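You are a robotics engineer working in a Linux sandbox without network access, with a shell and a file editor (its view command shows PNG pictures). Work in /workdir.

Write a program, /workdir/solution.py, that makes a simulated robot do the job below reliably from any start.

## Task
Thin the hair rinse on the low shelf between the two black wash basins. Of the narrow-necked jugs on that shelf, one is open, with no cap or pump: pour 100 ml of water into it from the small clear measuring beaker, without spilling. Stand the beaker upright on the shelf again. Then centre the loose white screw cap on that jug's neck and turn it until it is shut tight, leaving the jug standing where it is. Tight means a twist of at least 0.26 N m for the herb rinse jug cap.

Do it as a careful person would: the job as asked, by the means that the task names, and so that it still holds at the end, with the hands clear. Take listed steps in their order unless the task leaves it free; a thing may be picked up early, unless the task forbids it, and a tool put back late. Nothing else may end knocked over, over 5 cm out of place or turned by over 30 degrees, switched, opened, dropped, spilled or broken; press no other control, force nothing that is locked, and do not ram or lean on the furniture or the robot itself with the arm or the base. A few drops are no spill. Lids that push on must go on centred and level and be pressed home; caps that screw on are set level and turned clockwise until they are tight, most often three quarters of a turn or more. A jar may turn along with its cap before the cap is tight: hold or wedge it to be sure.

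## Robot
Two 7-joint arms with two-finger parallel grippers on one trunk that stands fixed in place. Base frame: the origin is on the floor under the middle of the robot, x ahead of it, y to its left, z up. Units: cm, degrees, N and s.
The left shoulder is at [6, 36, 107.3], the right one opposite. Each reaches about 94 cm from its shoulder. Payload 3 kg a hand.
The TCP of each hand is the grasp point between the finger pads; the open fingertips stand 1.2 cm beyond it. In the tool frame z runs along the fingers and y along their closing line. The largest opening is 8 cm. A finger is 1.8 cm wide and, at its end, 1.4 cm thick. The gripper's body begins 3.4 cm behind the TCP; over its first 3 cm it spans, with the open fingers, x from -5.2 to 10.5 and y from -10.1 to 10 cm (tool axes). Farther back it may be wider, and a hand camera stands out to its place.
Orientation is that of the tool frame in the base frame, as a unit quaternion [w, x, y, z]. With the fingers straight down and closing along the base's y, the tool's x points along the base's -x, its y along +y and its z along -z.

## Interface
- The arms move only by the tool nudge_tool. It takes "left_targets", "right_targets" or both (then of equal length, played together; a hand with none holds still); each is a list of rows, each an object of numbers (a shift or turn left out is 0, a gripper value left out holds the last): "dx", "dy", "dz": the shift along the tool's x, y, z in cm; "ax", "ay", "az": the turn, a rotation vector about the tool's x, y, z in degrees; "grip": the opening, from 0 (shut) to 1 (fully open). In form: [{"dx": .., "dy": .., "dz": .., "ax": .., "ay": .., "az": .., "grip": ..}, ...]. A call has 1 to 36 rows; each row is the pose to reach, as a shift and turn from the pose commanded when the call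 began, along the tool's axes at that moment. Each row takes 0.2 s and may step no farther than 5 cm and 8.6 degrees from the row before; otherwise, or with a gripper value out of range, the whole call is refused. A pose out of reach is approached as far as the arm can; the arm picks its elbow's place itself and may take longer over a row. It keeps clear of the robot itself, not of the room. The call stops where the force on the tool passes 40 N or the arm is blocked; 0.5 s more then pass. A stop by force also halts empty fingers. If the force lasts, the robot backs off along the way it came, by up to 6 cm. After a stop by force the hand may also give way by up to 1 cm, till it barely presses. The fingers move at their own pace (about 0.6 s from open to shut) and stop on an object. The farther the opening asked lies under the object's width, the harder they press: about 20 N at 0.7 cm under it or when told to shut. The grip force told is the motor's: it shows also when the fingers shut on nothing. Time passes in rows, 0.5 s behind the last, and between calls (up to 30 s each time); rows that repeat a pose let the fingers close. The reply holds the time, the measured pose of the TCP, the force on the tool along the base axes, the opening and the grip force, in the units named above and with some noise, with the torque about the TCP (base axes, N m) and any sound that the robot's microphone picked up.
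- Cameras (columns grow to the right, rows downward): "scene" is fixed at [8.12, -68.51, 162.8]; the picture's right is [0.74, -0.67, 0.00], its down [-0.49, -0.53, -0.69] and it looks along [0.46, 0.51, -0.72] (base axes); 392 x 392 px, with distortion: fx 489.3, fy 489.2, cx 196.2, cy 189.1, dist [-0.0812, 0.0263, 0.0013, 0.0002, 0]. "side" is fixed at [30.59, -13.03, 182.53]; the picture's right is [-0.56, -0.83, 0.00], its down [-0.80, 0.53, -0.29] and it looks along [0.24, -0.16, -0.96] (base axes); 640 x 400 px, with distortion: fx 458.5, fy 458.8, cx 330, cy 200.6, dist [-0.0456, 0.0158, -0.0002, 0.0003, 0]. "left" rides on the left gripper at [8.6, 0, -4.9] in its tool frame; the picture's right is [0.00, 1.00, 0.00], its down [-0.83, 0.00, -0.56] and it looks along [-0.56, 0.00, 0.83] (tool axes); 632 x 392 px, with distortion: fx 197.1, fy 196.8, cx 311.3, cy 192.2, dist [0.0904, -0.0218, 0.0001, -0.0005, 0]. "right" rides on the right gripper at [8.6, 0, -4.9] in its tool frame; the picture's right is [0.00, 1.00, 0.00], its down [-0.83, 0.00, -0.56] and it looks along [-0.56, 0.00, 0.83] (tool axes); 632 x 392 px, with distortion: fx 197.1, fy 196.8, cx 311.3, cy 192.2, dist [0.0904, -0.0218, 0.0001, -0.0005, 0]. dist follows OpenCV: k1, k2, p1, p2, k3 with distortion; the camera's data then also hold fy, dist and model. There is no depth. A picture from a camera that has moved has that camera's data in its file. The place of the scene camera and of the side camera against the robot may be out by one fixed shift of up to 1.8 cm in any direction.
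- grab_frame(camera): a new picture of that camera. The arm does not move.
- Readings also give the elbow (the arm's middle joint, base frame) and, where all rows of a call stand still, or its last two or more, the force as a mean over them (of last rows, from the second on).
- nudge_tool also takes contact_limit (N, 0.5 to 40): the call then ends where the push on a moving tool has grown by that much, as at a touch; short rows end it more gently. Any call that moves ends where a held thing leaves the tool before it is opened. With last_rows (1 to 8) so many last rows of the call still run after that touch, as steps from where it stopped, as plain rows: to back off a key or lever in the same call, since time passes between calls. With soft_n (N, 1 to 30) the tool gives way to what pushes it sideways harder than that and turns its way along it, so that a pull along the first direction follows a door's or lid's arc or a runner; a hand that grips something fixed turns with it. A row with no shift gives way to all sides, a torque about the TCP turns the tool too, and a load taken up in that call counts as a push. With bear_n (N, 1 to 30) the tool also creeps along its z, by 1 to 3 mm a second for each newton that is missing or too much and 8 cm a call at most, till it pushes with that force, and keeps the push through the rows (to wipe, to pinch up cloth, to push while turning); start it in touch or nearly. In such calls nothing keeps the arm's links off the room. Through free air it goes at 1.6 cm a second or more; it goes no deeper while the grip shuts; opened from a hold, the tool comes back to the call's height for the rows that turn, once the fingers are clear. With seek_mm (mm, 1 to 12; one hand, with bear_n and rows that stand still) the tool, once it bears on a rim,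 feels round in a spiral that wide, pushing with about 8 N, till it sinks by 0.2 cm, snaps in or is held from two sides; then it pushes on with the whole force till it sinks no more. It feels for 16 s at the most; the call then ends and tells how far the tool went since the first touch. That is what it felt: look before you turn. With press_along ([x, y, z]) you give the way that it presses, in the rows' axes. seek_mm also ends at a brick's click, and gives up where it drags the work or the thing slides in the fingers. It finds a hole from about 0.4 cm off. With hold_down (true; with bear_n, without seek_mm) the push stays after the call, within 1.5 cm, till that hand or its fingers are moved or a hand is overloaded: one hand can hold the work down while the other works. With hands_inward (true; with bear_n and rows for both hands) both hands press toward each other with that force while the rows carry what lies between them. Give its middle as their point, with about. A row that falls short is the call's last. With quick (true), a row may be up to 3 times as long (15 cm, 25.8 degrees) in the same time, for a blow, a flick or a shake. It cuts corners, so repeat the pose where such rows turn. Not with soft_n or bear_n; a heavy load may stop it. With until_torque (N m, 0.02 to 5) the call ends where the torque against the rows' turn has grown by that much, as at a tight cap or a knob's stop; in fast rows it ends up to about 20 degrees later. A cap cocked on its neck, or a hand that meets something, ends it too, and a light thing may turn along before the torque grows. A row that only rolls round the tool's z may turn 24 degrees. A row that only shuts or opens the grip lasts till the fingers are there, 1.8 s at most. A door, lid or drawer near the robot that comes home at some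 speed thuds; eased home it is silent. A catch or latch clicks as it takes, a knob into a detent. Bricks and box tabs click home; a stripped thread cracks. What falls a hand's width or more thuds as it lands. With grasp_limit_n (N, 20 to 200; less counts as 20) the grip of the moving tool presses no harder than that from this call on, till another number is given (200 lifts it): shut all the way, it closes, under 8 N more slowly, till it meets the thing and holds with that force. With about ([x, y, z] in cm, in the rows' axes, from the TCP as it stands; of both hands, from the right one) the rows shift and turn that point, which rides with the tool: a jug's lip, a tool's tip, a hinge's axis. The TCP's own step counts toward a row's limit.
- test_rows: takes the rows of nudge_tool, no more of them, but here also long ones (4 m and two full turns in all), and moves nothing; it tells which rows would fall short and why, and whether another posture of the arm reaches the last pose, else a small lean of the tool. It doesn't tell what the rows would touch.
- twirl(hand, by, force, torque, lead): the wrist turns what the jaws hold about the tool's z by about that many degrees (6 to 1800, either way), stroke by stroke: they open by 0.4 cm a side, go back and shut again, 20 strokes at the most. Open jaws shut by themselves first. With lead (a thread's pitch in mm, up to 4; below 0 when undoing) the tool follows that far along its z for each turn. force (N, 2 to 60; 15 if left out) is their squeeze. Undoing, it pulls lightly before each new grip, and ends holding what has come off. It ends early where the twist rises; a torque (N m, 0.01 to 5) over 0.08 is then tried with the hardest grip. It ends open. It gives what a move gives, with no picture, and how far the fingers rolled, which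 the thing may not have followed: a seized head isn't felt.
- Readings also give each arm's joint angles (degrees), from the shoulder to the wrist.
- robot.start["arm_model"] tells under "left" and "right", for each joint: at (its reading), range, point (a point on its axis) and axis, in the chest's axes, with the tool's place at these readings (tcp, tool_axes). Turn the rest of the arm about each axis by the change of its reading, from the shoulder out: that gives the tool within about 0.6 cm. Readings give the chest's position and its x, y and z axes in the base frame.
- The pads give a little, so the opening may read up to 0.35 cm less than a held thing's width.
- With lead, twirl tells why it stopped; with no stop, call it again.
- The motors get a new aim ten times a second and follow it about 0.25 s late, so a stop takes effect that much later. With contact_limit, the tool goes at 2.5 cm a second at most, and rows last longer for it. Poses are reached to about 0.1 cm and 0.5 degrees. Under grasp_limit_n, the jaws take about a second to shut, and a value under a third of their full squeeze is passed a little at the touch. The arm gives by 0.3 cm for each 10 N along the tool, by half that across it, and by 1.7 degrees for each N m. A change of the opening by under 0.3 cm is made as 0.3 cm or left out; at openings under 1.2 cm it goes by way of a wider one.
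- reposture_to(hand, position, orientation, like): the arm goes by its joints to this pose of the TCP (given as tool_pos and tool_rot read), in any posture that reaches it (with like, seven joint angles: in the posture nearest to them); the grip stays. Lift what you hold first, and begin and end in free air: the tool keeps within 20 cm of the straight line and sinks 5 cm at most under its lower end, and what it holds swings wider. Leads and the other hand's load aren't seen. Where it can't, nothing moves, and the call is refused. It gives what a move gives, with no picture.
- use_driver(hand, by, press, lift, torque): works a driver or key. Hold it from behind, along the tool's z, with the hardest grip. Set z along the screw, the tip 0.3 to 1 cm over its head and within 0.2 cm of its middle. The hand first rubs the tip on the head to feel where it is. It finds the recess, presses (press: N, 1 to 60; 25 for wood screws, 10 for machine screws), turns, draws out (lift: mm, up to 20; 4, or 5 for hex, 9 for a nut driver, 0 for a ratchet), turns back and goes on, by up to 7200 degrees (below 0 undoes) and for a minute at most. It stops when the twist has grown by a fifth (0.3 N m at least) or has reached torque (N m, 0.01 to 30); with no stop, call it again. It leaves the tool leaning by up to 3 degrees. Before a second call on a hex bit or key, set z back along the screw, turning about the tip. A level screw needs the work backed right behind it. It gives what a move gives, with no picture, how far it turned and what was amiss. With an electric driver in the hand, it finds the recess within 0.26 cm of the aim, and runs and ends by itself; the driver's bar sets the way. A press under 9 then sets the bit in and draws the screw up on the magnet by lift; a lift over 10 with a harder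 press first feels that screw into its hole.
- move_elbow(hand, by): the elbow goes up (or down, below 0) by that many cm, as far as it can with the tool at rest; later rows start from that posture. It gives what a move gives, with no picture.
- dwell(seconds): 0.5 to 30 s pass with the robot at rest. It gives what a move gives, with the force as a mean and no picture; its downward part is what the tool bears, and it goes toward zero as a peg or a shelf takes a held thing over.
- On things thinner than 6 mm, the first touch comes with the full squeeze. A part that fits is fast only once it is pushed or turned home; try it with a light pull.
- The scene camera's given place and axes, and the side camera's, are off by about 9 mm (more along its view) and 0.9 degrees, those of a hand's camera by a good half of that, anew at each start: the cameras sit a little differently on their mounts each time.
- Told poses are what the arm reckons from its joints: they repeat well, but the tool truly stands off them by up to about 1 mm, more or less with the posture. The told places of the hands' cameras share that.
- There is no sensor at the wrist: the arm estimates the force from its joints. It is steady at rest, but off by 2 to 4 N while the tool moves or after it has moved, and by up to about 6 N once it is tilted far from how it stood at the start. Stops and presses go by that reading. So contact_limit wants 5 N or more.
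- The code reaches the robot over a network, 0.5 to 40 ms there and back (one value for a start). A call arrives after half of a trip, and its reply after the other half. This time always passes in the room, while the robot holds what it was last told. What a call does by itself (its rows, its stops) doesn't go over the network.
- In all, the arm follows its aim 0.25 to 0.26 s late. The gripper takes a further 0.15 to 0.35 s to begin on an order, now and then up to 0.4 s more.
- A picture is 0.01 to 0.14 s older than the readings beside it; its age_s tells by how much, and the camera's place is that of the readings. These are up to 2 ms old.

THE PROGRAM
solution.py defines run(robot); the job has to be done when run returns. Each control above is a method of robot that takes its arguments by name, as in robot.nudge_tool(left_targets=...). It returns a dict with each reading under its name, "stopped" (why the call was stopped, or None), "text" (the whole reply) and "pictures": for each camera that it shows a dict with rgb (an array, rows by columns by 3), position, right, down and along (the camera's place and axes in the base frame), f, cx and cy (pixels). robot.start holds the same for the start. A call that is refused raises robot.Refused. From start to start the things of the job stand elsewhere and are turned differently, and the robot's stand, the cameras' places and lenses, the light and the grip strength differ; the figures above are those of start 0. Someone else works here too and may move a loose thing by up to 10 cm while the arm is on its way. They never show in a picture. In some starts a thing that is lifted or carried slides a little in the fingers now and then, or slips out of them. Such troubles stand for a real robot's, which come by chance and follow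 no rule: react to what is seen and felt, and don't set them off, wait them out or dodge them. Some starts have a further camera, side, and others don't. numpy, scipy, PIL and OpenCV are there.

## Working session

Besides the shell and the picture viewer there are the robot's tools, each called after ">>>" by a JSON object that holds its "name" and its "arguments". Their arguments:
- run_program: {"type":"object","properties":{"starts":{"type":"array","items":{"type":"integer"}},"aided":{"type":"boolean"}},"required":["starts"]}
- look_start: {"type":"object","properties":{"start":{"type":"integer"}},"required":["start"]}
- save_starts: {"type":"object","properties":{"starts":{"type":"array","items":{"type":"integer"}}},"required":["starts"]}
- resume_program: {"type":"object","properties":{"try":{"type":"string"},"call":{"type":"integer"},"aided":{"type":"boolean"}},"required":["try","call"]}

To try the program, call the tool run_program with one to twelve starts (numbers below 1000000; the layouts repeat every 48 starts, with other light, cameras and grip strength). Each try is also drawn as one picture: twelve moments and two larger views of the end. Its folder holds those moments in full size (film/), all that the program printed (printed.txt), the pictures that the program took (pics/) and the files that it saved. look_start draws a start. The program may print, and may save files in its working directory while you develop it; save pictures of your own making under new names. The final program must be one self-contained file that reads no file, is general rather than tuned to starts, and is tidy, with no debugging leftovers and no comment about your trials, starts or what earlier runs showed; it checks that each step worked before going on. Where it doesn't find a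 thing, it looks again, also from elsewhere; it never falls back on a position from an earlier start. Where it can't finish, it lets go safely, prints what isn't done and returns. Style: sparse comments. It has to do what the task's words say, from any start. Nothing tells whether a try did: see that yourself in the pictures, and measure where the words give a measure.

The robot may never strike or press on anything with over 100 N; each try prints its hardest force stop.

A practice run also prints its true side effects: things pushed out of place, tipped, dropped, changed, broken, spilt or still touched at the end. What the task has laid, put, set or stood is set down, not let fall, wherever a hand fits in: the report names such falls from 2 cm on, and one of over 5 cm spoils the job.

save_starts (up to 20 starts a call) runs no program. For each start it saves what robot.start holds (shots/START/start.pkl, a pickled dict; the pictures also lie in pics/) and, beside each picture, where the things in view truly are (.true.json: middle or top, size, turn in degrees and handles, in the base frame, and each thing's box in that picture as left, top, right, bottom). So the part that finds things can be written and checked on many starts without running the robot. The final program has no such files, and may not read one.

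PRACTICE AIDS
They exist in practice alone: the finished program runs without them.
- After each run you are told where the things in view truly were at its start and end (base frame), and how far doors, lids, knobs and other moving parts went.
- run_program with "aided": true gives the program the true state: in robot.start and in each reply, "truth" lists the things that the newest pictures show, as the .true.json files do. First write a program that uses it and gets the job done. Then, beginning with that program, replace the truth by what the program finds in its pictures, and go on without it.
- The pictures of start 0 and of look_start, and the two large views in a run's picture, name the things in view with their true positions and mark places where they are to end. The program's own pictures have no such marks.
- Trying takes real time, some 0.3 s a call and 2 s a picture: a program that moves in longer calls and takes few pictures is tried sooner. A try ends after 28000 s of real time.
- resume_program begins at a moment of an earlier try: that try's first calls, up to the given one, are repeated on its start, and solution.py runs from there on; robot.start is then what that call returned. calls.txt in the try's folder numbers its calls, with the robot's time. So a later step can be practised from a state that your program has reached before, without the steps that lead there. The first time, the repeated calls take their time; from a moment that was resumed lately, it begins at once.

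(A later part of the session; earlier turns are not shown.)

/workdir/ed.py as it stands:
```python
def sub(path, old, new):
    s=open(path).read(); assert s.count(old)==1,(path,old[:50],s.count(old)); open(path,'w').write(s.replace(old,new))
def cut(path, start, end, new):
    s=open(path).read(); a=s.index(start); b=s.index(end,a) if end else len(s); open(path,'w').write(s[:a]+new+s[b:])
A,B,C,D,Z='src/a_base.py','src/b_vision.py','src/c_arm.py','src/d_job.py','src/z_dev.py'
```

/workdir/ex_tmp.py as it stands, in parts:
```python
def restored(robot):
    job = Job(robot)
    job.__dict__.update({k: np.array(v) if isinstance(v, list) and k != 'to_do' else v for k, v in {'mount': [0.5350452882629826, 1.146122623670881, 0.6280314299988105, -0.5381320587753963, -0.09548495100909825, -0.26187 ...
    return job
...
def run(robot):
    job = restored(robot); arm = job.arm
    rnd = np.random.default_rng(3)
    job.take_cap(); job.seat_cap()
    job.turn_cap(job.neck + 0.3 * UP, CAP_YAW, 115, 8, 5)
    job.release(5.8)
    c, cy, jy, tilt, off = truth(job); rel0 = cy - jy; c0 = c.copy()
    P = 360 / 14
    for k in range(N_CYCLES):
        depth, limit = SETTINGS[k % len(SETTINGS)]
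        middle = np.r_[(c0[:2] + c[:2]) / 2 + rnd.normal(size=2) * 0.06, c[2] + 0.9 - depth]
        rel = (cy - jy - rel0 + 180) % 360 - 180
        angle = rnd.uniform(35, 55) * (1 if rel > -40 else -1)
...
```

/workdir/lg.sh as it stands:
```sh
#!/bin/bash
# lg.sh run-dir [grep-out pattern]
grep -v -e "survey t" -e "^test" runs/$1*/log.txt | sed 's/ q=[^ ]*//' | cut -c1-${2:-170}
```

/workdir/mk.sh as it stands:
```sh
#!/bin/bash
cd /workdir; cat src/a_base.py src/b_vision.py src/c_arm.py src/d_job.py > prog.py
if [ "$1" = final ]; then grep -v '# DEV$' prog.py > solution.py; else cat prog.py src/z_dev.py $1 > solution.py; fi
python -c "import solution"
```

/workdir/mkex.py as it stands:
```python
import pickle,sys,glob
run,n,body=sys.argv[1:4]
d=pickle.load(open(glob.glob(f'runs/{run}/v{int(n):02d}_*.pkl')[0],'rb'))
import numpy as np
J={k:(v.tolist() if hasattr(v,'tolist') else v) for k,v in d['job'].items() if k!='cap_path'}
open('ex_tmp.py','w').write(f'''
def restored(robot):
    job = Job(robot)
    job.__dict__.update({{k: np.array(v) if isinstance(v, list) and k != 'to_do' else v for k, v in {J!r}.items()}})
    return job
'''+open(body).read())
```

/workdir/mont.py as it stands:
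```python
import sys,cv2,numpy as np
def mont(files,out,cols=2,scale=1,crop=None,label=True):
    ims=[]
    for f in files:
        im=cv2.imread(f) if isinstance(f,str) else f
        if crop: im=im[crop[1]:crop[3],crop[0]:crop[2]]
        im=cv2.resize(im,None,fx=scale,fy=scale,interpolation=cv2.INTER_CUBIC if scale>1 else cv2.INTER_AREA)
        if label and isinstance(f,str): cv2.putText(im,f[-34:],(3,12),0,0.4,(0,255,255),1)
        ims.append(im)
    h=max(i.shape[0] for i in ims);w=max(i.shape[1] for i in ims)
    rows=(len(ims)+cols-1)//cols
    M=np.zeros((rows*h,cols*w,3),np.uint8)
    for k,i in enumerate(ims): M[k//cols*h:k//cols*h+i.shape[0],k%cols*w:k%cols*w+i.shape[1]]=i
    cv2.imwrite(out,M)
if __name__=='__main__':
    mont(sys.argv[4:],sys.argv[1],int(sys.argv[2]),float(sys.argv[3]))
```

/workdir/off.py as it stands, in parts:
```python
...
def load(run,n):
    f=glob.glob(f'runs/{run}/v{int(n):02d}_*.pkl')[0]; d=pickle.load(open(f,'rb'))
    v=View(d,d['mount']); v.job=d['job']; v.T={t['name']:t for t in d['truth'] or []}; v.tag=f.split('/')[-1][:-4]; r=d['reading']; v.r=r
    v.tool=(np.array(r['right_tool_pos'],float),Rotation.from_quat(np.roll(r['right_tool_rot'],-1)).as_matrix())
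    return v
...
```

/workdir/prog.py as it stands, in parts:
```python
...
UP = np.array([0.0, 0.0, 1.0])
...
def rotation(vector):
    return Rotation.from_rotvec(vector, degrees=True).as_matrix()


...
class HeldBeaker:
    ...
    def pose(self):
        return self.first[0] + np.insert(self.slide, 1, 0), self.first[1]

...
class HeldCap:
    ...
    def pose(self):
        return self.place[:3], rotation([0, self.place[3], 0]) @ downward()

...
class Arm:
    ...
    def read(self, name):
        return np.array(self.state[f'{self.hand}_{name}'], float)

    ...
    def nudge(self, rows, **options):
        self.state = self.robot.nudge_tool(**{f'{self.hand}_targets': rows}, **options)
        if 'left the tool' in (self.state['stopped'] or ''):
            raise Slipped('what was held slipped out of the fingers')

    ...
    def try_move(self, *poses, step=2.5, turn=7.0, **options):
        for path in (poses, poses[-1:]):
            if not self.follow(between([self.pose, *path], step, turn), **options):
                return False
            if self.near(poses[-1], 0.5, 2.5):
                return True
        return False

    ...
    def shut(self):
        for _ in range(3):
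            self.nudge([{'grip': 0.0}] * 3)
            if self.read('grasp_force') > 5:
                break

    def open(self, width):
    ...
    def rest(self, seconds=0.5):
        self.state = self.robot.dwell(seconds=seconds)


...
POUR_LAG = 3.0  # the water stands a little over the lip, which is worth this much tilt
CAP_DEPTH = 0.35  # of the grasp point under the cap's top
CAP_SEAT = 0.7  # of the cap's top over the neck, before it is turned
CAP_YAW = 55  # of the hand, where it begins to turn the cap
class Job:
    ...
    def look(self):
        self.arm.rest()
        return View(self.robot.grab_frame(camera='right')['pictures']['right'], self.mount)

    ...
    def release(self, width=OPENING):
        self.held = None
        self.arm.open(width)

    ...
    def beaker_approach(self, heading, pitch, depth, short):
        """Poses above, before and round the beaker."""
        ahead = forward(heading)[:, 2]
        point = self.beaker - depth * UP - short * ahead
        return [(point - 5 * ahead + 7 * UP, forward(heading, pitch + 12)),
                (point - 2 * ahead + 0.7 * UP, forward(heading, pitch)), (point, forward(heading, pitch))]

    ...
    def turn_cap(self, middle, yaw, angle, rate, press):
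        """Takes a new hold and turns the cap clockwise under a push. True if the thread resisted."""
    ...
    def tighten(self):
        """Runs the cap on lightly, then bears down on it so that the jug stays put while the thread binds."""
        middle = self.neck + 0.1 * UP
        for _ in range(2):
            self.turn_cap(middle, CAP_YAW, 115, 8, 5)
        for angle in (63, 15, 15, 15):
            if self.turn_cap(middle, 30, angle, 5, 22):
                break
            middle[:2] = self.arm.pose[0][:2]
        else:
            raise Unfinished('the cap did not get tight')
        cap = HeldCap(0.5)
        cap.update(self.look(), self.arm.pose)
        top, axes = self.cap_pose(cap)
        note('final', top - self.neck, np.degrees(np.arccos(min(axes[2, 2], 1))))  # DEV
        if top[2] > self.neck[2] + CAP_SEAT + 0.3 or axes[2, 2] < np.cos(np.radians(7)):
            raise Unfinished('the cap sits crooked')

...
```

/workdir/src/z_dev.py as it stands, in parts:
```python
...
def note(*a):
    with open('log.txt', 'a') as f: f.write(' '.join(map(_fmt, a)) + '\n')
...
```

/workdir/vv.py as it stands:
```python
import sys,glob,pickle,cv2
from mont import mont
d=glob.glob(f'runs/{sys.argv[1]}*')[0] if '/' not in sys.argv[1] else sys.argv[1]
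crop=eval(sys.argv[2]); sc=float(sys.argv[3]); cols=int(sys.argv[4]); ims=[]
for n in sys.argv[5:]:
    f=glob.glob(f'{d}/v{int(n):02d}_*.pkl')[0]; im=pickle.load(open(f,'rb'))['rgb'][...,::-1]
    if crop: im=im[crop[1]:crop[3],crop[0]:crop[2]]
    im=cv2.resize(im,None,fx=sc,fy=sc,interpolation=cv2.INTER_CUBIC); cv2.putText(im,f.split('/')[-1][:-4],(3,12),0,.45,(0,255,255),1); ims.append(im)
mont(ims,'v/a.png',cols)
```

>>> {"name": "resume_program", "arguments": {"try": "023_start78", "call": 108, "aided": true}}

```text
start 78: the program ran to its end; ended at 297 s after 121 calls; force stops 0; side effects: rinse jug/cap is still touched; picture: runs/037_start78/film.png
truly, at the start (base frame, cm): measuring beaker middle [56.8, -14.1, 70.5], turned 12.0 degrees; herb rinse jug middle [72.4, -30.8, 78.9], turned -94.0 degrees; shampoo shelf top [68.0, -27.0, 65.5], turned -90.0 degrees; shampoo pump middle [75.2, -6.2, 100.0], slid to -0.0 (shut 0.0, open 1.8); yellow scrub sponge middle [80.5, -27.8, 124.8]; left bowl tap knob middle [72.5, 12.2, 93.0], turned to 0.0 degrees (shut 0.0, open 90.0); detangler jug cap middle [72.5, -18.8, 91.7], turned -98.0 degrees; blue shampoo jug cap middle [72.5, -42.4, 91.7], turned -94.0 degrees
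truly, at the end (base frame, cm): measuring beaker middle [58.0, -12.7, 70.5], turned 24.0 degrees; herb rinse jug middle [72.2, -30.4, 79.0], turned -95.0 degrees; shampoo shelf top [68.0, -27.0, 65.5], turned -90.0 degrees; herb rinse jug cap middle [72.2, -29.9, 92.0], turned -135.0 degrees; blue shampoo jug cap middle [72.5, -42.4, 91.7], turned -94.0 degrees; detangler jug cap middle [72.5, -18.8, 91.7], turned -98.0 degrees; detangler jug middle [72.4, -18.9, 78.9], turned -98.0 degrees; blue shampoo jug middle [72.4, -42.5, 78.9], turned -94.0 degrees; shampoo pump middle [75.2, -6.2, 100.0], slid to -0.0 (shut 0.0, open 1.8); frosted mixing jar middle [58.8, -46.5, 76.5], turned -90.0 degrees; shampoo pump jug middle [76.8, -5.0, 81.1], turned -52.0 degrees; yellow scrub sponge middle [80.5, -27.8, 124.8]; drain hair strainer middle [57.3, -3.7, 67.2], turned -90.0 degrees; left bowl tap knob middle [72.5, 12.2, 93.0], turned to 0.0 degrees (shut 0.0, open 90.0)
truly, parts that move: shampoo pump slides from 0 (shut) to 18 (open) mm: -0 at the start, -0 to -0 on the way, -0 at the end; left bowl tap knob turns from 0 (shut) to 90 (open) degrees: 0 at the start, 0 to 0 on the way, 0 at the end
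```

```bash
cd /workdir && ./lg.sh 037 170 | sed 's/B\[[^ ]* //' | grep -v MOVE | tail -18; python vv.py 037_start78 "(190,150,440,392)" 4 1 7
```

```text
seat [0.01,0.01,0.87]
  [5 seat_cap t=176.5 w=4.09 g=40.0 J[72.4,-30.8,78.9]/-94/0 C[72.5,-30.7,92.1]/-19/0
stroke 115 5 [-0.07,-0.01,0.22] [0.24,0.43,114.75] 0.05 0.14 [-1.40,0.40,5.70] None
  [6 turn_cap t=188.0 w=4.06 g=41.6 J[72.4,-30.7,78.9]/-94/0 C[72.4,-30.7,91.9]/-135/0
cycle 0 0.00 200 1 51 4.06 41.60 -0.07 [0.31,0.86,0.71] [0.00,0.00,-0.10] -0.03 0 
cycle 1 0.30 200 -3 -45 4.06 41.20 0.35 [-1.13,-0.43,-1.00] [0.10,0.00,0.00] 0.06 0 
cycle 2 0.55 200 0 43 4.06 42.00 0.40 [-0.29,1.17,-0.89] [0.00,0.10,-0.10] -0.00 0 
cycle 3 0.80 200 4 -50 4.09 41.60 0.96 [-1.48,-0.91,-2.61] [-0.20,0.80,0.10] 0.96 2 STUCK
  [7 run t=238.2 w=5.74 g=0.1 J[72.2,-30.3,79.0]/-95/2 C[72.2,-29.9,92.0]/-132/2
   after again [-0.20,0.90,0.10] 0.95 2 [-0.86,-1.92,-5.01]
   after twist [-0.20,0.80,0.10] 0.88 2 [0.09,-1.52,-4.21]
   after lift [-0.30,0.90,0.10] 0.97 2 [-1.89,-1.27,0.59]
   after press [-0.30,0.80,0.10] 0.93 2 [0.65,-2.28,-2.63]
   after rock [-0.30,0.80,0.10] 0.96 2 [-0.77,-1.82,-1.32]
   after quick [-0.30,0.80,0.10] 0.95 2 [-1.32,-0.83,-2.29]
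   after again [-0.30,0.80,0.10] 0.98 2 [-1.75,-2.03,-2.61]
   after press [-0.30,0.80,0.10] 0.97 2 [-0.41,-1.91,-1.92]
   after press [-0.20,0.80,0.10] 0.98 2 [-1.05,-1.91,-1.92]
```

View /workdir/v/a.png

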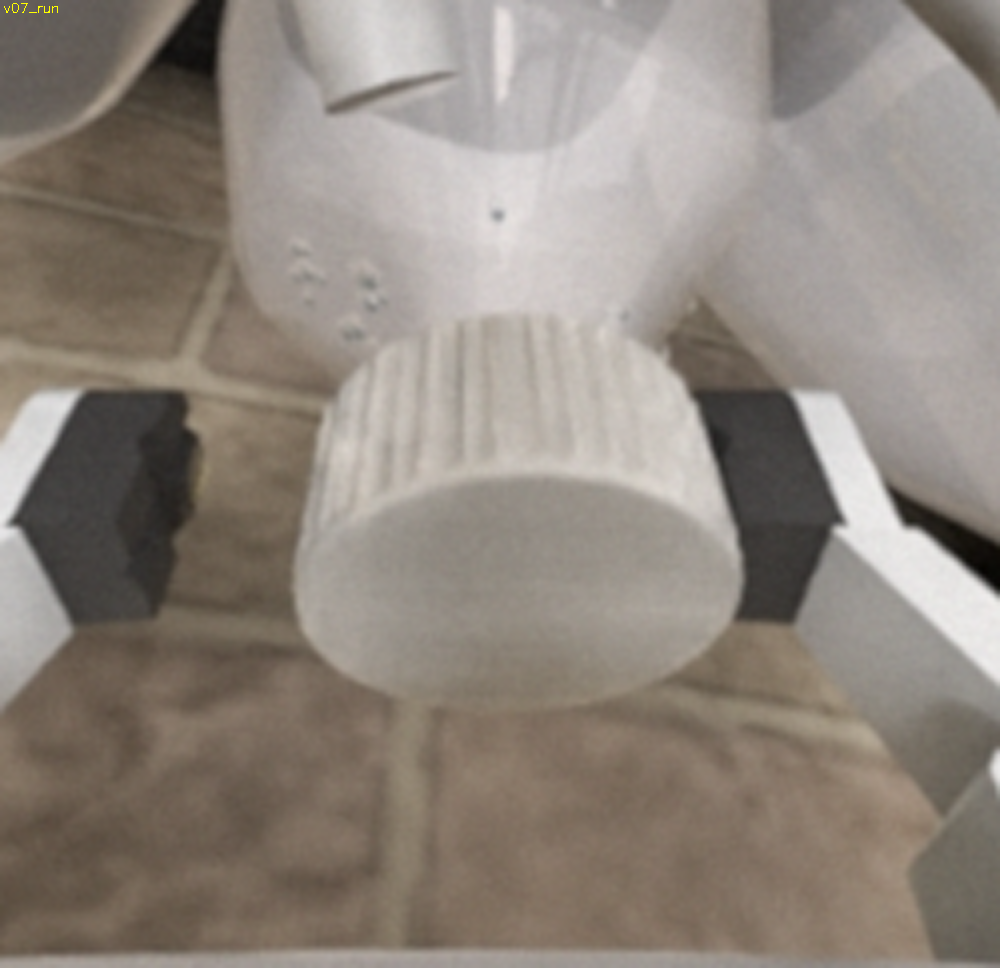

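```bash
cd /workdir && sed -e 's/^SETTINGS.*/SETTINGS = [(d, 200) for d in (0.05, 0.2, 0.3, 0.4, 0.5, 0.6)]/' -e 's/^N_CYCLES.*/N_CYCLES = 90/' -e 's/job.neck + 0.3 \* UP/job.neck + 0.45 * UP/' ex19.py > ex20.py && python mkex.py 023_start78 30 ex20.py && ./mk.sh ex_tmp.py
```

```text
(no output)
```

>>> {"name": "resume_program", "arguments": {"try": "023_start78", "call": 108, "aided": true}}

```text
start 78: the program ran to its end; ended at 1204 s after 851 calls; force stops 0; side effects: none; picture: runs/038_start78/film.png
truly, at the start (base frame, cm): measuring beaker middle [56.8, -14.1, 70.5], turned 12.0 degrees; herb rinse jug middle [72.4, -30.8, 78.9], turned -94.0 degrees; shampoo shelf top [68.0, -27.0, 65.5], turned -90.0 degrees; shampoo pump middle [75.2, -6.2, 100.0], slid to -0.0 (shut 0.0, open 1.8); yellow scrub sponge middle [80.5, -27.8, 124.8]; left bowl tap knob middle [72.5, 12.2, 93.0], turned to 0.0 degrees (shut 0.0, open 90.0); detangler jug cap middle [72.5, -18.8, 91.7], turned -98.0 degrees; blue shampoo jug cap middle [72.5, -42.4, 91.7], turned -94.0 degrees
truly, at the end (base frame, cm): measuring beaker middle [58.0, -12.7, 70.5], turned 24.0 degrees; herb rinse jug middle [72.4, -30.4, 78.9], turned -94.0 degrees; shampoo shelf top [68.0, -27.0, 65.5], turned -90.0 degrees; herb rinse jug cap middle [72.4, -30.4, 91.8], turned 158.0 degrees; detangler jug cap middle [72.5, -18.8, 91.7], turned -98.0 degrees; blue shampoo jug cap middle [72.5, -42.4, 91.7], turned -94.0 degrees; shampoo pump middle [75.2, -6.2, 100.0], slid to -0.0 (shut 0.0, open 1.8); detangler jug middle [72.4, -18.9, 78.9], turned -98.0 degrees; blue shampoo jug middle [72.4, -42.5, 78.9], turned -94.0 degrees; frosted mixing jar middle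 [58.8, -46.5, 76.5], turned -90.0 degrees; yellow scrub sponge middle [80.5, -27.8, 124.8]; shampoo pump jug middle [76.8, -5.0, 81.1], turned -52.0 degrees; drain hair strainer middle [57.3, -3.7, 67.2], turned -90.0 degrees
truly, parts that move: shampoo pump slides from 0 (shut) to 18 (open) mm: -0 at the start, -0 to -0 on the way, -0 at the end; left bowl tap knob turns from 0 (shut) to 90 (open) degrees: 0 at the start, 0 to 0 on the way, 0 at the end
```

```bash
cd /workdir && grep -c "^cycle" runs/038*/log.txt; grep -c STUCK runs/038*/log.txt; grep "^cycle" runs/038*/log.txt | awk '{print $3, $9, $12}' | sort -n | awk '{a[$1]=a[$1]" "$2; if($3>m||-$3>m) m=($3>0?$3:-$3)} END{for(k in a) print k":"a[k]; print "max off", m}' | sort
```

```text
90
0
0.05: -0.01 -0.01 -0.02 -0.04 -0.05 0.02 0.08 0.09 0.10 0.11 0.12 0.15 0.15 0.20 0.22
0.20: 0.10 0.11 0.13 0.13 0.14 0.16 0.17 0.18 0.20 0.22 0.22 0.24 0.25 0.25 0.34
0.30: 0.19 0.21 0.23 0.24 0.26 0.29 0.32 0.35 0.36 0.37 0.38 0.39 0.40 0.40 0.47
0.40: 0.31 0.33 0.35 0.35 0.36 0.36 0.37 0.38 0.41 0.41 0.42 0.45 0.46 0.47 0.54
0.50: 0.40 0.42 0.43 0.45 0.45 0.46 0.47 0.49 0.52 0.52 0.54 0.55 0.55 0.56 0.64
0.60: 0.47 0.50 0.51 0.56 0.57 0.57 0.57 0.57 0.58 0.60 0.66 0.69 0.69 0.74 0.76
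max off 0.28
```

```bash
cd /workdir && python - <<'EOF'
import glob,pickle,numpy as np,re
for d in sorted(glob.glob('runs/02[0-15-7]_*')+glob.glob('runs/03[2-8]_*')):
    fs=sorted(glob.glob(d+'/v*_seat_cap.pkl'))
    if not fs: continue
    p=pickle.load(open(fs[-1],'rb')); T={t['name']:t for t in p.get('truth') or []}
    if 'herb rinse jug cap' not in T: continue
    top=T['herb rinse jug cap']['centre'][2]+0.9
    out=[]
    for f in sorted(glob.glob(d+'/v*_turn_cap.pkl')):
        q=pickle.load(open(f,'rb')); U={t['name']:t for t in q.get('truth') or []}
        out.append('%.2f'%(U['herb rinse jug cap']['centre'][2]+0.9-q['reading']['right_tool_pos'][2]))
    print(d[5:], 'top err %.2f'%(p['job']['neck'][2]+0.7-top), 'true %.1f'%top, 'held depth %.2f'%(top-p['reading']['right_tool_pos'][2]), out)
EOF
```

```text
020_start0 top err -0.05 true 92.9 held depth 0.28 ['0.72', '0.57', '0.55']
020_start11 top err 0.01 true 92.9 held depth 0.51 ['0.64', '0.48', '0.54']
020_start12 top err 0.03 true 92.9 held depth 0.26 ['0.61', '0.51', '0.30']
020_start13 top err 0.07 true 92.9 held depth 0.32 ['0.56', '0.48', '0.34']
020_start2 top err 0.03 true 92.9 held depth 0.25 ['0.67', '0.49', '0.31']
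020_start3 top err -0.07 true 92.9 held depth 0.72 ['0.64', '0.61', '0.47']
020_start5 top err -0.02 true 92.9 held depth 0.35 ['0.65', '0.52', '0.48']
020_start7 top err 0.14 true 92.9 held depth 0.15 ['0.53', '0.43', '0.43']
020_start8 top err -0.07 true 92.9 held depth 0.28 ['0.70', '0.61', '0.44']
020_start9 top err -0.11 true 92.9 held depth 0.58 ['0.76', '0.70', '0.60']
021_start14 top err -0.27 true 93.0 held depth 0.74 ['0.91', '0.60', '0.60']
021_start16 top err -0.06 true 92.9 held depth 0.46 ['0.73', '0.61', '0.40']
021_start17 top err -0.08 true 92.9 held depth 0.53 ['0.72', '0.60', '0.51']
021_start18 top err 0.02 true 92.9 held depth 0.30 ['0.60', '0.51', '0.50']
021_start19 top err 0.17 true 92.9 held depth 0.18 ['0.42', '0.40', '0.42']
021_start20 top err 0.04 true 92.9 held depth 0.50 ['0.61', '0.47', '0.40', '0.34', '0.24']
021_start21 top err 0.02 true 92.9 held depth 0.22 ['0.55', '0.64', '0.27', '0.49']
021_start22 top err 0.08 true 92.9 held depth 0.27 ['0.54', '0.46', '0.22']
021_start23 top err -0.02 true 92.9 held depth 0.45 ['0.64', '0.59', '0.51']
021_start25 top err -0.04 true 92.9 held depth 0.39 ['0.65', '0.58', '0.53']
025_start78 top err -0.17 true 92.9 held depth 0.41 ['0.82', '0.57', '0.74']
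027_start78 top err -0.11 true 92.9 held depth 0.24 ['0.83', '0.81', '0.90', '0.89', '0.91', '0.76']
032_start78 top err -0.16 true 92.9 held depth 0.25 ['0.85', '0.98', '0.68', '0.56', '0.59', '0.60']
033_start78 top err -0.13 true 92.9 held depth 0.41 ['0.76', '0.63', '0.51']
035_start78 top err -0.19 true 92.9 held depth 0.26 ['0.85']
036_start78 top err -0.14 true 92.9 held depth 0.40 ['0.78']
037_start78 top err -0.19 true 93.0 held depth 0.47 ['0.47']
038_start78 top err -0.14 true 92.9 held depth 0.39 ['0.45']
```

```bash
cd /workdir && python - <<'EOF'
from ed import *
sub(D, '''CAP_DEPTH = 0.35  # of the grasp point under the cap's top
''', '''CAP_DEPTH = 0.35  # of the grasp point under the cap's top: held deeper, its wall can catch on a pad
CAP_LEAD = 0.4
''')
sub(D, '''        middle = self.neck + 0.1 * UP
        for _ in range(2):
            self.turn_cap(middle, CAP_YAW, 115, 8, 5)
        for angle in (63, 15, 15, 15):
''', '''        middle = self.neck + (CAP_SEAT - CAP_DEPTH) * UP
        for angle in (115, 115):
            self.turn_cap(middle, CAP_YAW, angle, 8, 5)
            middle[2] -= CAP_LEAD * angle / 360
        for angle in [63] + [15] * 16:
''')
EOF
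ls runs/023_start81/*.pkl | sed -n 9,16p; python - <<'EOF'
import pickle,glob
for f in sorted(glob.glob('/workdir/runs/023_start81/v*.pkl'))[8:13]:
    d=pickle.load(open(f,'rb')); print(f[-22:], d['reading']['time_s'])
EOF
grep -n grab_frame runs/023_start81/calls.txt | sed -n 9,13p
```

```text
runs/023_start81/v08_survey.pkl
runs/023_start81/v09_take_beaker.pkl
runs/023_start81/v10_take_beaker.pkl
runs/023_start81/v11_take_beaker.pkl
runs/023_start81/v12_take_beaker.pkl
runs/023_start81/v13_add_water.pkl
runs/023_start81/v14_pour.pkl
runs/023_start81/v15_pour.pkl
start81/v08_survey.pkl 31.6
81/v09_take_beaker.pkl 46.2
81/v10_take_beaker.pkl 49.9
81/v11_take_beaker.pkl 53.6
81/v12_take_beaker.pkl 56.4
28:28 31.6 s grab_frame
34:34 46.2 s grab_frame
38:38 49.9 s grab_frame
41:41 53.6 s grab_frame
44:44 56.4 s grab_frame
```

```bash
cd /workdir && cat > ex21.py <<'EOF'
def truth(job):
    job.arm.rest(0.5)
    r = job.robot.grab_frame(camera='right'); b = {t['name']: t for t in r['truth']}['measuring beaker']
    return np.array(b['centre']), b['yaw'], b.get('tilt'), ((np.array(b['centre']) - job.arm.pose[0]) @ job.arm.pose[1])[1]
def run(robot):
    job = restored(robot); arm = job.arm
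    rnd = np.random.default_rng(3)
    c, yaw, tilt, off = truth(job); c0 = c.copy()
    for k in range(70):
        job.beaker = np.r_[(c[:2] + c0[:2]) / 2 + rnd.normal(size=2) * 0.08, 75.5]
        heading = rnd.uniform(-35, -5)
        depth = rnd.choice([3.0, 3.0, 2.0, 1.2, 0.8])
        p, R = job.beaker_approach(heading, 0, 3.0, rnd.uniform(0.1, 0.7))[-1]
        p = p + (3.0 - depth) * UP
        arm.try_move((p, R), step=1.0, turn=5.0)
        arm.shut(); w, g = arm.read('width'), arm.read('grasp_force')
        arm.try_move((p + 1.5 * UP, R), (p - 0.2 * UP, R), step=0.5)
        job.release()
        c, yaw, tilt, off = truth(job)
        note('cycle', k, round(heading), depth, w, g, c - c0, yaw, off, tilt, 'STUCK' if abs(off) > 0.55 or tilt else '')
        if abs(off) > 0.55 or tilt: job.look(); return
EOF
python mkex.py 023_start81 11 ex21.py && ./mk.sh ex_tmp.py
```

```text
(no output)
```

>>> {"name": "resume_program", "arguments": {"try": "023_start81", "call": 41, "aided": true}}

```text
start 81: the program ran to its end; ended at 110 s after 46 calls; force stops 0; side effects: developer beaker is still touched; picture: runs/039_start81/film.png
truly, at the start (base frame, cm): measuring beaker middle [57.9, -15.2, 70.5], turned -134.0 degrees; herb rinse jug middle [72.4, -30.8, 78.9], turned -94.0 degrees; shampoo shelf top [68.0, -27.0, 65.5], turned -90.0 degrees; shampoo pump middle [75.2, -6.2, 100.0], slid to -0.0 (shut 0.0, open 1.8); blue shampoo jug cap middle [72.5, -42.4, 91.7], turned -94.0 degrees; yellow scrub sponge middle [80.5, -27.8, 124.8]; left bowl tap knob middle [72.5, 12.2, 93.0], turned to 0.0 degrees (shut 0.0, open 90.0); detangler jug cap middle [72.5, -18.8, 91.7], turned -98.0 degrees; frosted mixing jar middle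 [58.8, -46.5, 76.5], turned -90.0 degrees
truly, at the end (base frame, cm): measuring beaker middle [58.3, -16.0, 70.6], turned -139.0 degrees; herb rinse jug middle [72.4, -30.8, 78.9], turned -94.0 degrees; shampoo shelf top [68.0, -27.0, 65.5], turned -90.0 degrees; drain hair strainer middle [57.3, -3.7, 67.2], turned -90.0 degrees; detangler jug middle [72.4, -18.9, 78.9], turned -98.0 degrees; herb rinse jug cap middle [58.0, -29.0, 66.4], turned -90.0 degrees; shampoo pump jug middle [76.8, -4.9, 81.1], turned -52.0 degrees; detangler jug cap middle [72.5, -18.8, 91.7], turned -98.0 degrees; blue shampoo jug middle [72.4, -42.5, 78.9], turned -94.0 degrees; frosted mixing jar middle [58.8, -46.5, 76.5], turned -90.0 degrees; shampoo pump middle [75.2, -6.2, 100.0], slid to -0.0 (shut 0.0, open 1.8); blue shampoo jug cap middle [72.5, -42.4, 91.7], turned -94.0 degrees; left bowl tap knob middle [72.5, 12.2, 93.0], turned to 0.0 degrees (shut 0.0, open 90.0); left spray head middle [57.3, 23.1, 68.8], turned -90.0 degrees
truly, parts that move: shampoo pump slides from 0 (shut) to 18 (open) mm: -0 at the start, -0 to -0 on the way, -0 at the end; left bowl tap knob turns from 0 (shut) to 90 (open) degrees: 0 at the start, 0 to 0 on the way, 0 at the end
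```

```bash
cd /workdir && ./lg.sh 039 170; tail -8 runs/039*/nudges.txt | cut -c1-170; python vv.py 039_start81 "(100,60,530,392)" 2 1 0
```

```text
cycle 0 -11 0.80 6.69 42.60 [0.10,0.00,0.00] -134.00 -0.19 0 
cycle 1 -30 2.00 6.33 42.80 [0.10,0.00,0.00] -134.00 -0.17 0 
cycle 2 -19 2.00 6.42 42.90 [0.10,-0.10,0.00] -134.00 0.19 0 
cycle 3 -26 2.00 6.27 43.10 [0.20,0.00,0.00] -134.00 -0.13 0 
cycle 4 -35 3.00 6.36 42.50 [0.20,0.20,0.00] -135.00 -0.12 0 
cycle 5 -17 0.80 6.57 42.90 [0.30,0.10,0.00] -134.00 -0.11 0 
cycle 6 -14 2.00 6.54 42.50 [0.40,-0.80,0.10] -139.00 0.63 1 STUCK
  [0 run t=109.9 w=7.95 g=0.7 B[58.3,-16.0,70.6]/-139/1 J[72.4,-30.8,78.9]/-94/0 C[58.0,-29.0,66.4]/-90/0
95.3 follow<_dev_follow n=4 grip=None p=[57.52, -15.07, 74.31] w=7.95 g=0.0 F=[-1.4, -6.6, -0.5] M=[0.09, -0.34, 0.59] []
96.9 shut<run n=3 grip=0.0 p=[57.51, -15.05, 74.35] w=6.57 g=42.9 F=[-0.1, -7.1, -0.2] M=[0.1, -0.28, 0.61] []
99.0 follow<_dev_follow n=8 grip=None p=[57.59, -15.01, 74.51] w=6.57 g=43.1 F=[0.0, -7.5, -0.6] M=[0.23, -0.23, 0.57] []
100.5 open<release n=3 grip=1.0 p=[57.58, -15.01, 74.51] w=7.98 g=0.1 F=[-0.3, -7.8, 1.0] M=[0.26, -0.22, 0.61] []
102.4 follow<_dev_follow n=2 grip=None p=[57.89, -15.21, 73.55] w=7.98 g=0.1 F=[-1.2, -9.4, 2.2] M=[-0.03, -0.03, 0.97] []
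104.4 shut<run n=3 grip=0.0 p=[57.94, -15.12, 73.51] w=6.54 g=42.5 F=[0.4, -9.6, -0.2] M=[-0.07, -0.29, 1.04] []
106.3 follow<_dev_follow n=7 grip=None p=[57.87, -15.22, 73.29] w=6.45 g=39.8 F=[0.0, -8.2, -1.1] M=[0.09, -0.06, 0.81] []
107.8 open<release n=3 grip=1.0 p=[57.87, -15.23, 73.3] w=7.95 g=0.2 F=[-0.1, -8.6, 1.7] M=[0.11, 0.05, 0.8] []
```

View /workdir/v/a.png

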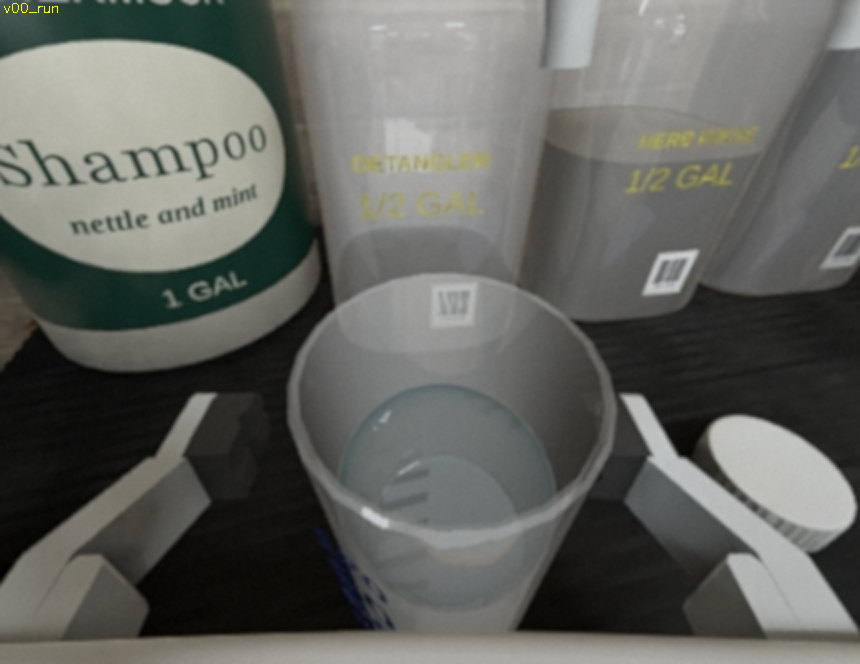

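```bash
cd /workdir && cat > ex22.py <<'EOF'
def truth(job):
    r = job.robot.grab_frame(camera='right'); b = {t['name']: t for t in r['truth']}['measuring beaker']
    return np.array(b['centre']), b['yaw'], b.get('tilt'), ((np.array(b['centre']) - job.arm.pose[0]) @ job.arm.pose[1])[1]
def remedy(job, name, off):
    arm = job.arm; p, R = arm.pose
    if name == 'again':
        arm.shut(); arm.open(8.0)
    if name == 'down':
        arm.try_move((p - 0.6 * UP, R), step=0.15); note('      F', arm.read('ft_force')); arm.try_move((p, R), step=0.3)
    if name == 'twist':
        for a in (8, -8, 0): arm.try_move((p - 0.2 * UP * (a != 0), rotation(a * UP) @ R), turn=3)
    if name == 'roll':
        for a in (4, -4, 0): arm.try_move((p, R @ rotation(a * UP)), turn=2)
    if name == 'pitch':
        for a in (5, -5, 0): arm.try_move((p, R @ rotation([0, a, 0])), turn=2)
    if name == 'pressopen':
        arm.shut(); arm.try_move((p - 0.7 * UP, R), step=0.15); note('      F', arm.read('ft_force')); arm.open(8.0); arm.try_move((p, R), step=0.3)
def run(robot):
    job = restored(robot); arm = job.arm
    rnd = np.random.default_rng(SEED)
    c, yaw, tilt, off = truth(job); c0 = c.copy(); n = 0
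    for k in range(N_CYCLES):
        depth, limit, push = SETTINGS[k % len(SETTINGS)]
        job.beaker = np.r_[c[:2] + np.clip(c0[:2] - c[:2], -0.2, 0.2) + rnd.normal(size=2) * 0.06, 75.5]
        heading = rnd.uniform(-35, -5)
        short = rnd.uniform(0.2, 0.55)
        p, R = job.beaker_approach(heading, 0, depth, short)[-1]
        arm.try_move((p, R), step=1.0, turn=5.0)
        arm.nudge([{'grip': 0.0}] * 3, grasp_limit_n=limit); w, g = arm.read('width'), arm.read('grasp_force')
        arm.try_move((p + 1.0 * UP, R), step=0.5); F0 = arm.read('ft_force')[2]
        if push is None: arm.try_move((p - 1.8 * UP, R), step=0.13, contact_limit=7)
        else: arm.try_move((p - push * UP, R), step=0.5)
        w2, dz, F = arm.read('width'), arm.pose[0][2] - p[2], arm.read('ft_force')[2] - F0
        job.release(); arm.rest()
        c, yaw, tilt, off = truth(job)
        stuck = abs(off) > 0.5
        note('cycle', k, depth, limit, push, round(yaw - heading), short, w, w2, g, dz, F, c - c0, off, tilt, 'STUCK' if stuck else '')
        if stuck:
            job.look(); n += 1
            for name in np.roll(REMEDIES, -n).tolist() * 2:
                remedy(job, name, off); arm.rest()
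                c, yaw, tilt, off = truth(job)
                p, R = arm.pose
                arm.try_move((p + 0.3 * np.sign(off) * R[:, 1], R)); c2, _, _, off2 = truth(job)
                note('   after', name, c - c0, off, tilt, 'moved', np.linalg.norm(c2 - c), off2)
                c = c2
                if abs(off2) < 0.45: break
                arm.try_move((p, R))
            else: return
REMEDIES = ['again', 'down', 'twist', 'roll', 'pitch', 'pressopen']
N_CYCLES, SEED = 80, 5
SETTINGS = [(3.0, 200, None), (2.0, 200, None), (3.0, 200, 0.25), (2.0, 200, 0.25)]
EOF
python mkex.py 023_start81 11 ex22.py && ./mk.sh ex_tmp.py
```

```text
(no output)
```

>>> {"name": "resume_program", "arguments": {"try": "023_start81", "call": 41, "aided": true}}

```text
start 81: the program ran to its end; ended at 862 s after 722 calls; force stops 4, the hardest at 49 N; side effects: none; picture: runs/040_start81/film.png
truly, at the start (base frame, cm): measuring beaker middle [57.9, -15.2, 70.5], turned -134.0 degrees; herb rinse jug middle [72.4, -30.8, 78.9], turned -94.0 degrees; shampoo shelf top [68.0, -27.0, 65.5], turned -90.0 degrees; shampoo pump middle [75.2, -6.2, 100.0], slid to -0.0 (shut 0.0, open 1.8); blue shampoo jug cap middle [72.5, -42.4, 91.7], turned -94.0 degrees; yellow scrub sponge middle [80.5, -27.8, 124.8]; left bowl tap knob middle [72.5, 12.2, 93.0], turned to 0.0 degrees (shut 0.0, open 90.0); detangler jug cap middle [72.5, -18.8, 91.7], turned -98.0 degrees; frosted mixing jar middle [58.8, -46.5, 76.5], turned -90.0 degrees
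truly, at the end (base frame, cm): measuring beaker middle [59.3, -15.1, 70.5], turned -110.0 degrees; herb rinse jug middle [72.4, -30.8, 78.9], turned -94.0 degrees; shampoo shelf top [68.0, -27.0, 65.5], turned -90.0 degrees; drain hair strainer middle [57.3, -3.7, 67.2], turned -90.0 degrees; detangler jug middle [72.4, -18.9, 78.9], turned -98.0 degrees; herb rinse jug cap middle [58.0, -29.0, 66.4], turned -90.0 degrees; shampoo pump jug middle [76.8, -4.9, 81.1], turned -52.0 degrees; detangler jug cap middle [72.5, -18.8, 91.7], turned -98.0 degrees; blue shampoo jug middle [72.4, -42.5, 78.9], turned -94.0 degrees; frosted mixing jar middle [58.8, -46.5, 76.5], turned -90.0 degrees; shampoo pump middle [75.2, -6.2, 100.0], slid to -0.0 (shut 0.0, open 1.8); blue shampoo jug cap middle [72.5, -42.4, 91.7], turned -94.0 degrees; left bowl tap knob middle [72.5, 12.2, 93.0], turned to 0.0 degrees (shut 0.0, open 90.0); left spray head middle [57.3, 23.1, 68.8], turned -90.0 degrees
truly, parts that move: shampoo pump slides from 0 (shut) to 18 (open) mm: -0 at the start, -0 to -0 on the way, -0 at the end; left bowl tap knob turns from 0 (shut) to 90 (open) degrees: 0 at the start, 0 to 0 on the way, 0 at the end
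```

```bash
cd /workdir && grep -v -e "MOVE" -e "^  \[" runs/040*/log.txt | cut -c1-120 | awk 'NR<=24 || /STUCK|after|  F/'; grep -c STUCK runs/040*/log.txt;  grep -c "^cycle" runs/040*/log.txt; grep "passed its limit" runs/040*/nudges.txt | cut -c1-200
```

```text
cycle 0 3.00 200 None -113 0.30 6.30 6.30 42.70 -0.02 4.60 [0.00,0.00,0.00] -0.05 0 
cycle 1 2.00 200 None -110 0.22 6.33 6.33 43.00 0.04 4.90 [-0.10,0.10,0.00] -0.06 0 
cycle 2 3.00 200 0.25 -118 0.28 6.36 6.36 42.70 -0.05 6.50 [0.00,0.00,0.00] 0.11 0 
cycle 3 2.00 200 0.25 -124 0.50 6.54 6.54 42.60 -0.15 6.10 [0.00,0.00,0.00] 0.09 0 
cycle 4 3.00 200 None -117 0.22 6.36 6.36 42.60 -0.12 2.30 [0.00,0.00,0.00] -0.07 0 
cycle 5 2.00 200 None -123 0.22 6.54 6.54 43.20 -0.01 1.40 [0.10,0.10,0.00] -0.06 0 
cycle 6 3.00 200 0.25 -104 0.51 6.21 6.21 43.10 0.01 9.20 [0.20,0.20,0.00] -0.18 0 
cycle 7 2.00 200 0.25 -118 0.20 6.48 6.48 42.30 -0.20 3.80 [0.40,0.10,0.00] -0.20 0 
cycle 8 3.00 200 None -103 0.31 6.24 6.24 43.10 0.01 3.60 [0.50,0.20,0.00] -0.29 0 
cycle 9 2.00 200 None -91 0.44 6.39 6.39 42.70 0.04 3.60 [-0.30,-0.30,0.00] 0.50 0 
cycle 10 3.00 200 0.25 -95 0.31 6.42 6.45 43.00 0.08 12.80 [-0.30,-0.10,0.00] 0.19 0 
cycle 11 2.00 200 0.25 -108 0.28 6.36 6.39 43.10 0.86 -0.70 [-0.20,-0.10,0.00] 0.07 0 
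cycle 12 3.00 200 None -96 0.50 6.39 6.39 42.70 -0.04 4.10 [-0.20,0.00,0.00] 0.10 0 
cycle 13 2.00 200 None -105 0.53 6.33 6.33 42.80 -0.02 1.40 [-0.10,0.10,0.00] -0.09 0 
cycle 14 3.00 200 0.25 -115 0.44 6.33 6.33 42.50 -0.02 9.50 [0.00,0.00,0.00] 0.05 0 
cycle 15 2.00 200 0.25 -97 0.42 6.45 6.45 43.30 -0.20 3.00 [0.00,0.10,0.00] 0.02 0 
cycle 16 3.00 200 None -108 0.33 6.18 6.15 43.00 -0.01 4.80 [0.10,-0.20,0.00] 0.07 0 
cycle 17 2.00 200 None -101 0.48 6.42 6.42 42.60 -0.01 3.60 [0.10,-0.20,0.00] 0.18 0 
cycle 18 3.00 200 0.25 -106 0.53 6.18 6.18 43.20 -0.01 12.10 [0.20,-0.10,0.00] 0.02 0 
cycle 19 2.00 200 0.25 -112 0.25 6.33 6.33 43.20 -0.24 2.70 [0.30,-0.10,0.00] -0.05 0 
cycle 20 3.00 200 None -97 0.39 6.30 6.30 43.00 0.04 4.40 [-0.30,-0.70,0.00] 0.68 1 STUCK
      F [-1.30,-8.00,-0.10]
   after down [-0.30,-0.70,0.00] 0.65 0 moved 0.10 0.45
   after twist [-0.30,-0.70,0.00] 0.59 0 moved 0.10 0.43
cycle 23 2.00 200 0.25 -112 0.27 6.42 6.45 43.80 0.83 1.00 [-0.10,0.30,0.00] -0.81 0 STUCK
   after twist [0.00,0.50,0.10] -0.99 1 moved 0.14 -0.82
   after roll [0.00,0.50,0.00] -0.92 1 moved 0.10 -0.75
   after pitch [0.00,0.50,0.00] -0.85 0 moved 0.10 -0.66
      F [-3.90,-1.30,31.40]
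   after pressopen [0.00,0.40,0.00] -0.69 0 moved 0.00 -0.39
cycle 35 2.00 200 0.25 -99 0.53 6.30 6.30 43.30 -0.24 2.10 [0.00,-0.60,0.00] 0.73 1 STUCK
   after roll [0.00,-0.60,0.00] 0.71 1 moved 0.00 0.48
   after pitch [0.00,-0.60,0.00] 0.61 0 moved 0.00 0.38
cycle 54 3.00 200 0.25 -87 0.38 6.42 6.42 42.40 0.02 8.80 [1.10,0.60,0.00] -0.79 0 STUCK
   after pitch [1.10,0.70,0.00] -0.85 0 moved 0.00 -0.60
      F [0.60,1.90,27.60]
   after pressopen [1.00,0.20,0.00] -0.37 0 moved 0.00 -0.03
cycle 65 2.00 200 None -85 0.44 6.48 6.48 42.30 -0.01 1.70 [1.30,0.80,0.00] -0.79 0 STUCK
      F [-1.90,-7.70,3.50]
   after pressopen [1.40,0.70,0.00] -0.67 0 moved 0.00 -0.42
cycle 69 2.00 200 None -89 0.54 6.57 6.57 43.00 0.09 0.80 [1.50,0.90,0.00] -0.79 1 STUCK
   after again [1.50,0.90,0.00] -0.78 0 moved 0.20 -0.67
      F [0.40,-7.60,2.30]
   after down [1.40,1.00,0.00] -0.77 1 moved 0.10 -0.56
   after twist [1.50,1.20,0.10] -0.96 3 moved 0.22 -0.93
   after roll [1.60,1.30,0.20] -0.95 4 moved 0.22 -0.90
   after pitch [1.60,1.40,0.10] -1.02 3 moved 0.10 -0.84
      F [0.00,-0.50,21.50]
   after pressopen [1.50,1.10,0.00] -0.70 0 moved 0.00 -0.43
cycle 70 3.00 200 0.25 -91 0.37 6.45 6.45 42.70 0.02 9.40 [1.40,0.20,0.00] 0.56 0 STUCK
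      F [-2.40,-9.50,0.70]
   after down [1.40,0.20,0.00] 0.60 0 moved 0.00 0.31
7
80
154.2 follow<_dev_follow n=3 grip=None p=[57.65, -15.23, 74.36] w=6.39 g=41.5 F=[-1.6, -8.9, -1.3] M=[0.18, -0.28, 0.9] ['stops so far: 1, the hardest at 43 N', 'stopped in row 2 (right hand): the for
267.5 follow<_dev_follow n=3 grip=None p=[57.55, -15.68, 74.33] w=6.45 g=42.0 F=[-0.9, -6.3, -2.3] M=[0.01, -0.36, 0.58] ['stops so far: 2, the hardest at 45 N', 'stopped in row 3 (right hand): the fo
693.1 follow<_dev_follow n=6 grip=None p=[58.75, -14.78, 73.42] w=6.51 g=42.0 F=[-1.9, -7.7, 3.5] M=[0.19, -0.4, 0.82] ['stops so far: 3, the hardest at 45 N', 'stopped in row 6 (right hand): the forc
815.7 follow<_dev_follow n=3 grip=None p=[58.79, -15.24, 73.37] w=6.33 g=43.0 F=[-3.2, -9.3, 1.7] M=[0.23, -0.06, 0.7] ['stops so far: 4, the hardest at 49 N', 'stopped in row 2 (right hand): the forc
```

```bash
cd /workdir && cat > ex23.py <<'EOF'
def truth(job):
    r = job.robot.grab_frame(camera='right'); b = {t['name']: t for t in r['truth']}['measuring beaker']
    return np.array(b['centre']), b['yaw'], b.get('tilt'), ((np.array(b['centre']) - job.arm.pose[0]) @ job.arm.pose[1])[1]
def run(robot):
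    job = restored(robot); arm = job.arm
    rnd = np.random.default_rng(7)
    c, yaw, tilt, off = truth(job); c0 = c.copy()
    def cycle(k, how, phase, depth, short):
        nonlocal c, yaw, tilt, off
        job.beaker = np.r_[c[:2], 75.5]
        heading = float(np.clip(yaw - phase, -40, 0))
        p, R = job.beaker_approach(heading, 0, depth, short)[-1]
        arm.try_move((p, R), step=1.0, turn=5.0)
        arm.nudge([{'grip': 0.0}] * 3, grasp_limit_n=24 if how == 'weak' else 200); w, g = arm.read('width'), arm.read('grasp_force')
        p = p + np.r_[np.clip(c0[:2] - c[:2], -1, 1), 0]
        R = rotation(np.clip(-134 - yaw, -5, 5) * UP) @ R
        arm.try_move((p + 0.8 * UP, R), step=0.5)
        arm.try_move((p - 1.8 * UP, R), step=0.13, contact_limit=7)
        if how == 'relax': arm.nudge([{'grip': 0.0}] * 3, grasp_limit_n=20)
        g2 = arm.read('grasp_force')
        if how == 'slow':
            arm.nudge([{'grip': min(1.0, (w + d) / 8)} for d in (0.35, 0.35, 0.35, 0.7, 0.7, 1.05, 1.05)])
        job.release(); arm.rest()
        c, yaw, tilt, off = truth(job)
        stuck = abs(off) > 0.42
        held = ''
        if stuck:
            p, R = arm.pose
            arm.try_move((p + off * R[:, 1], R), step=0.3); c, yaw, tilt2, off2 = truth(job)
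            held = 'ATTACHED' if abs(off2) > 0.42 else 'free'
            for _ in range(4):
                if abs(off2) < 0.42: break
                p, R = arm.pose
                arm.shut(); arm.try_move((p - 0.5 * UP, R), step=0.1); arm.open(8.0); arm.try_move((p, R), step=0.3)
                c, yaw, tilt2, off2 = truth(job)
                arm.try_move((p + off2 * R[:, 1], R), step=0.3); c, yaw, tilt2, off2 = truth(job)
                held += f' {off2:.2f}'
        note('cycle', k, how, depth, round(phase), short, w, g, g2, c - c0, off, tilt, 'STUCK' if stuck else '', held)
        return stuck
    for k in range(70):
        setting = yaw - rnd.uniform(-35, -5), rnd.choice([2.0, 3.0]), rnd.uniform(0.3, 0.55)
        if cycle(k, 'plain', *setting):
            for how in ('weak', 'plain', 'relax', 'slow', 'weak', 'relax', 'slow', 'plain'): cycle(k, how, *setting)
EOF
python mkex.py 023_start81 11 ex23.py && ./mk.sh ex_tmp.py
```

```text
(no output)
```

>>> {"name": "resume_program", "arguments": {"try": "023_start81", "call": 41, "aided": true}}

```text
start 81: the program ran to its end; ended at 877 s after 683 calls; force stops 0; side effects: none; picture: runs/041_start81/film.png
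truly, at the start (base frame, cm): measuring beaker middle [57.9, -15.2, 70.5], turned -134.0 degrees; herb rinse jug middle [72.4, -30.8, 78.9], turned -94.0 degrees; shampoo shelf top [68.0, -27.0, 65.5], turned -90.0 degrees; shampoo pump middle [75.2, -6.2, 100.0], slid to -0.0 (shut 0.0, open 1.8); blue shampoo jug cap middle [72.5, -42.4, 91.7], turned -94.0 degrees; yellow scrub sponge middle [80.5, -27.8, 124.8]; left bowl tap knob middle [72.5, 12.2, 93.0], turned to 0.0 degrees (shut 0.0, open 90.0); detangler jug cap middle [72.5, -18.8, 91.7], turned -98.0 degrees; frosted mixing jar middle [58.8, -46.5, 76.5], turned -90.0 degrees
truly, at the end (base frame, cm): measuring beaker middle [57.8, -15.1, 70.5], turned -135.0 degrees; herb rinse jug middle [72.4, -30.8, 78.9], turned -94.0 degrees; shampoo shelf top [68.0, -27.0, 65.5], turned -90.0 degrees; drain hair strainer middle [57.3, -3.7, 67.2], turned -90.0 degrees; herb rinse jug cap middle [58.0, -29.0, 66.4], turned -90.0 degrees; detangler jug middle [72.4, -18.9, 78.9], turned -98.0 degrees; shampoo pump jug middle [76.8, -4.9, 81.1], turned -52.0 degrees; detangler jug cap middle [72.5, -18.8, 91.7], turned -98.0 degrees; blue shampoo jug middle [72.4, -42.5, 78.9], turned -94.0 degrees; frosted mixing jar middle [58.8, -46.5, 76.5], turned -90.0 degrees; shampoo pump middle [75.2, -6.2, 100.0], slid to -0.0 (shut 0.0, open 1.8); blue shampoo jug cap middle [72.5, -42.4, 91.7], turned -94.0 degrees; left bowl tap knob middle [72.5, 12.2, 93.0], turned to 0.0 degrees (shut 0.0, open 90.0); left spray head middle [57.3, 23.1, 68.8], turned -90.0 degrees
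truly, parts that move: shampoo pump slides from 0 (shut) to 18 (open) mm: -0 at the start, -0 to -0 on the way, -0 at the end; left bowl tap knob turns from 0 (shut) to 90 (open) degrees: 0 at the start, 0 to 0 on the way, 0 at the end
```

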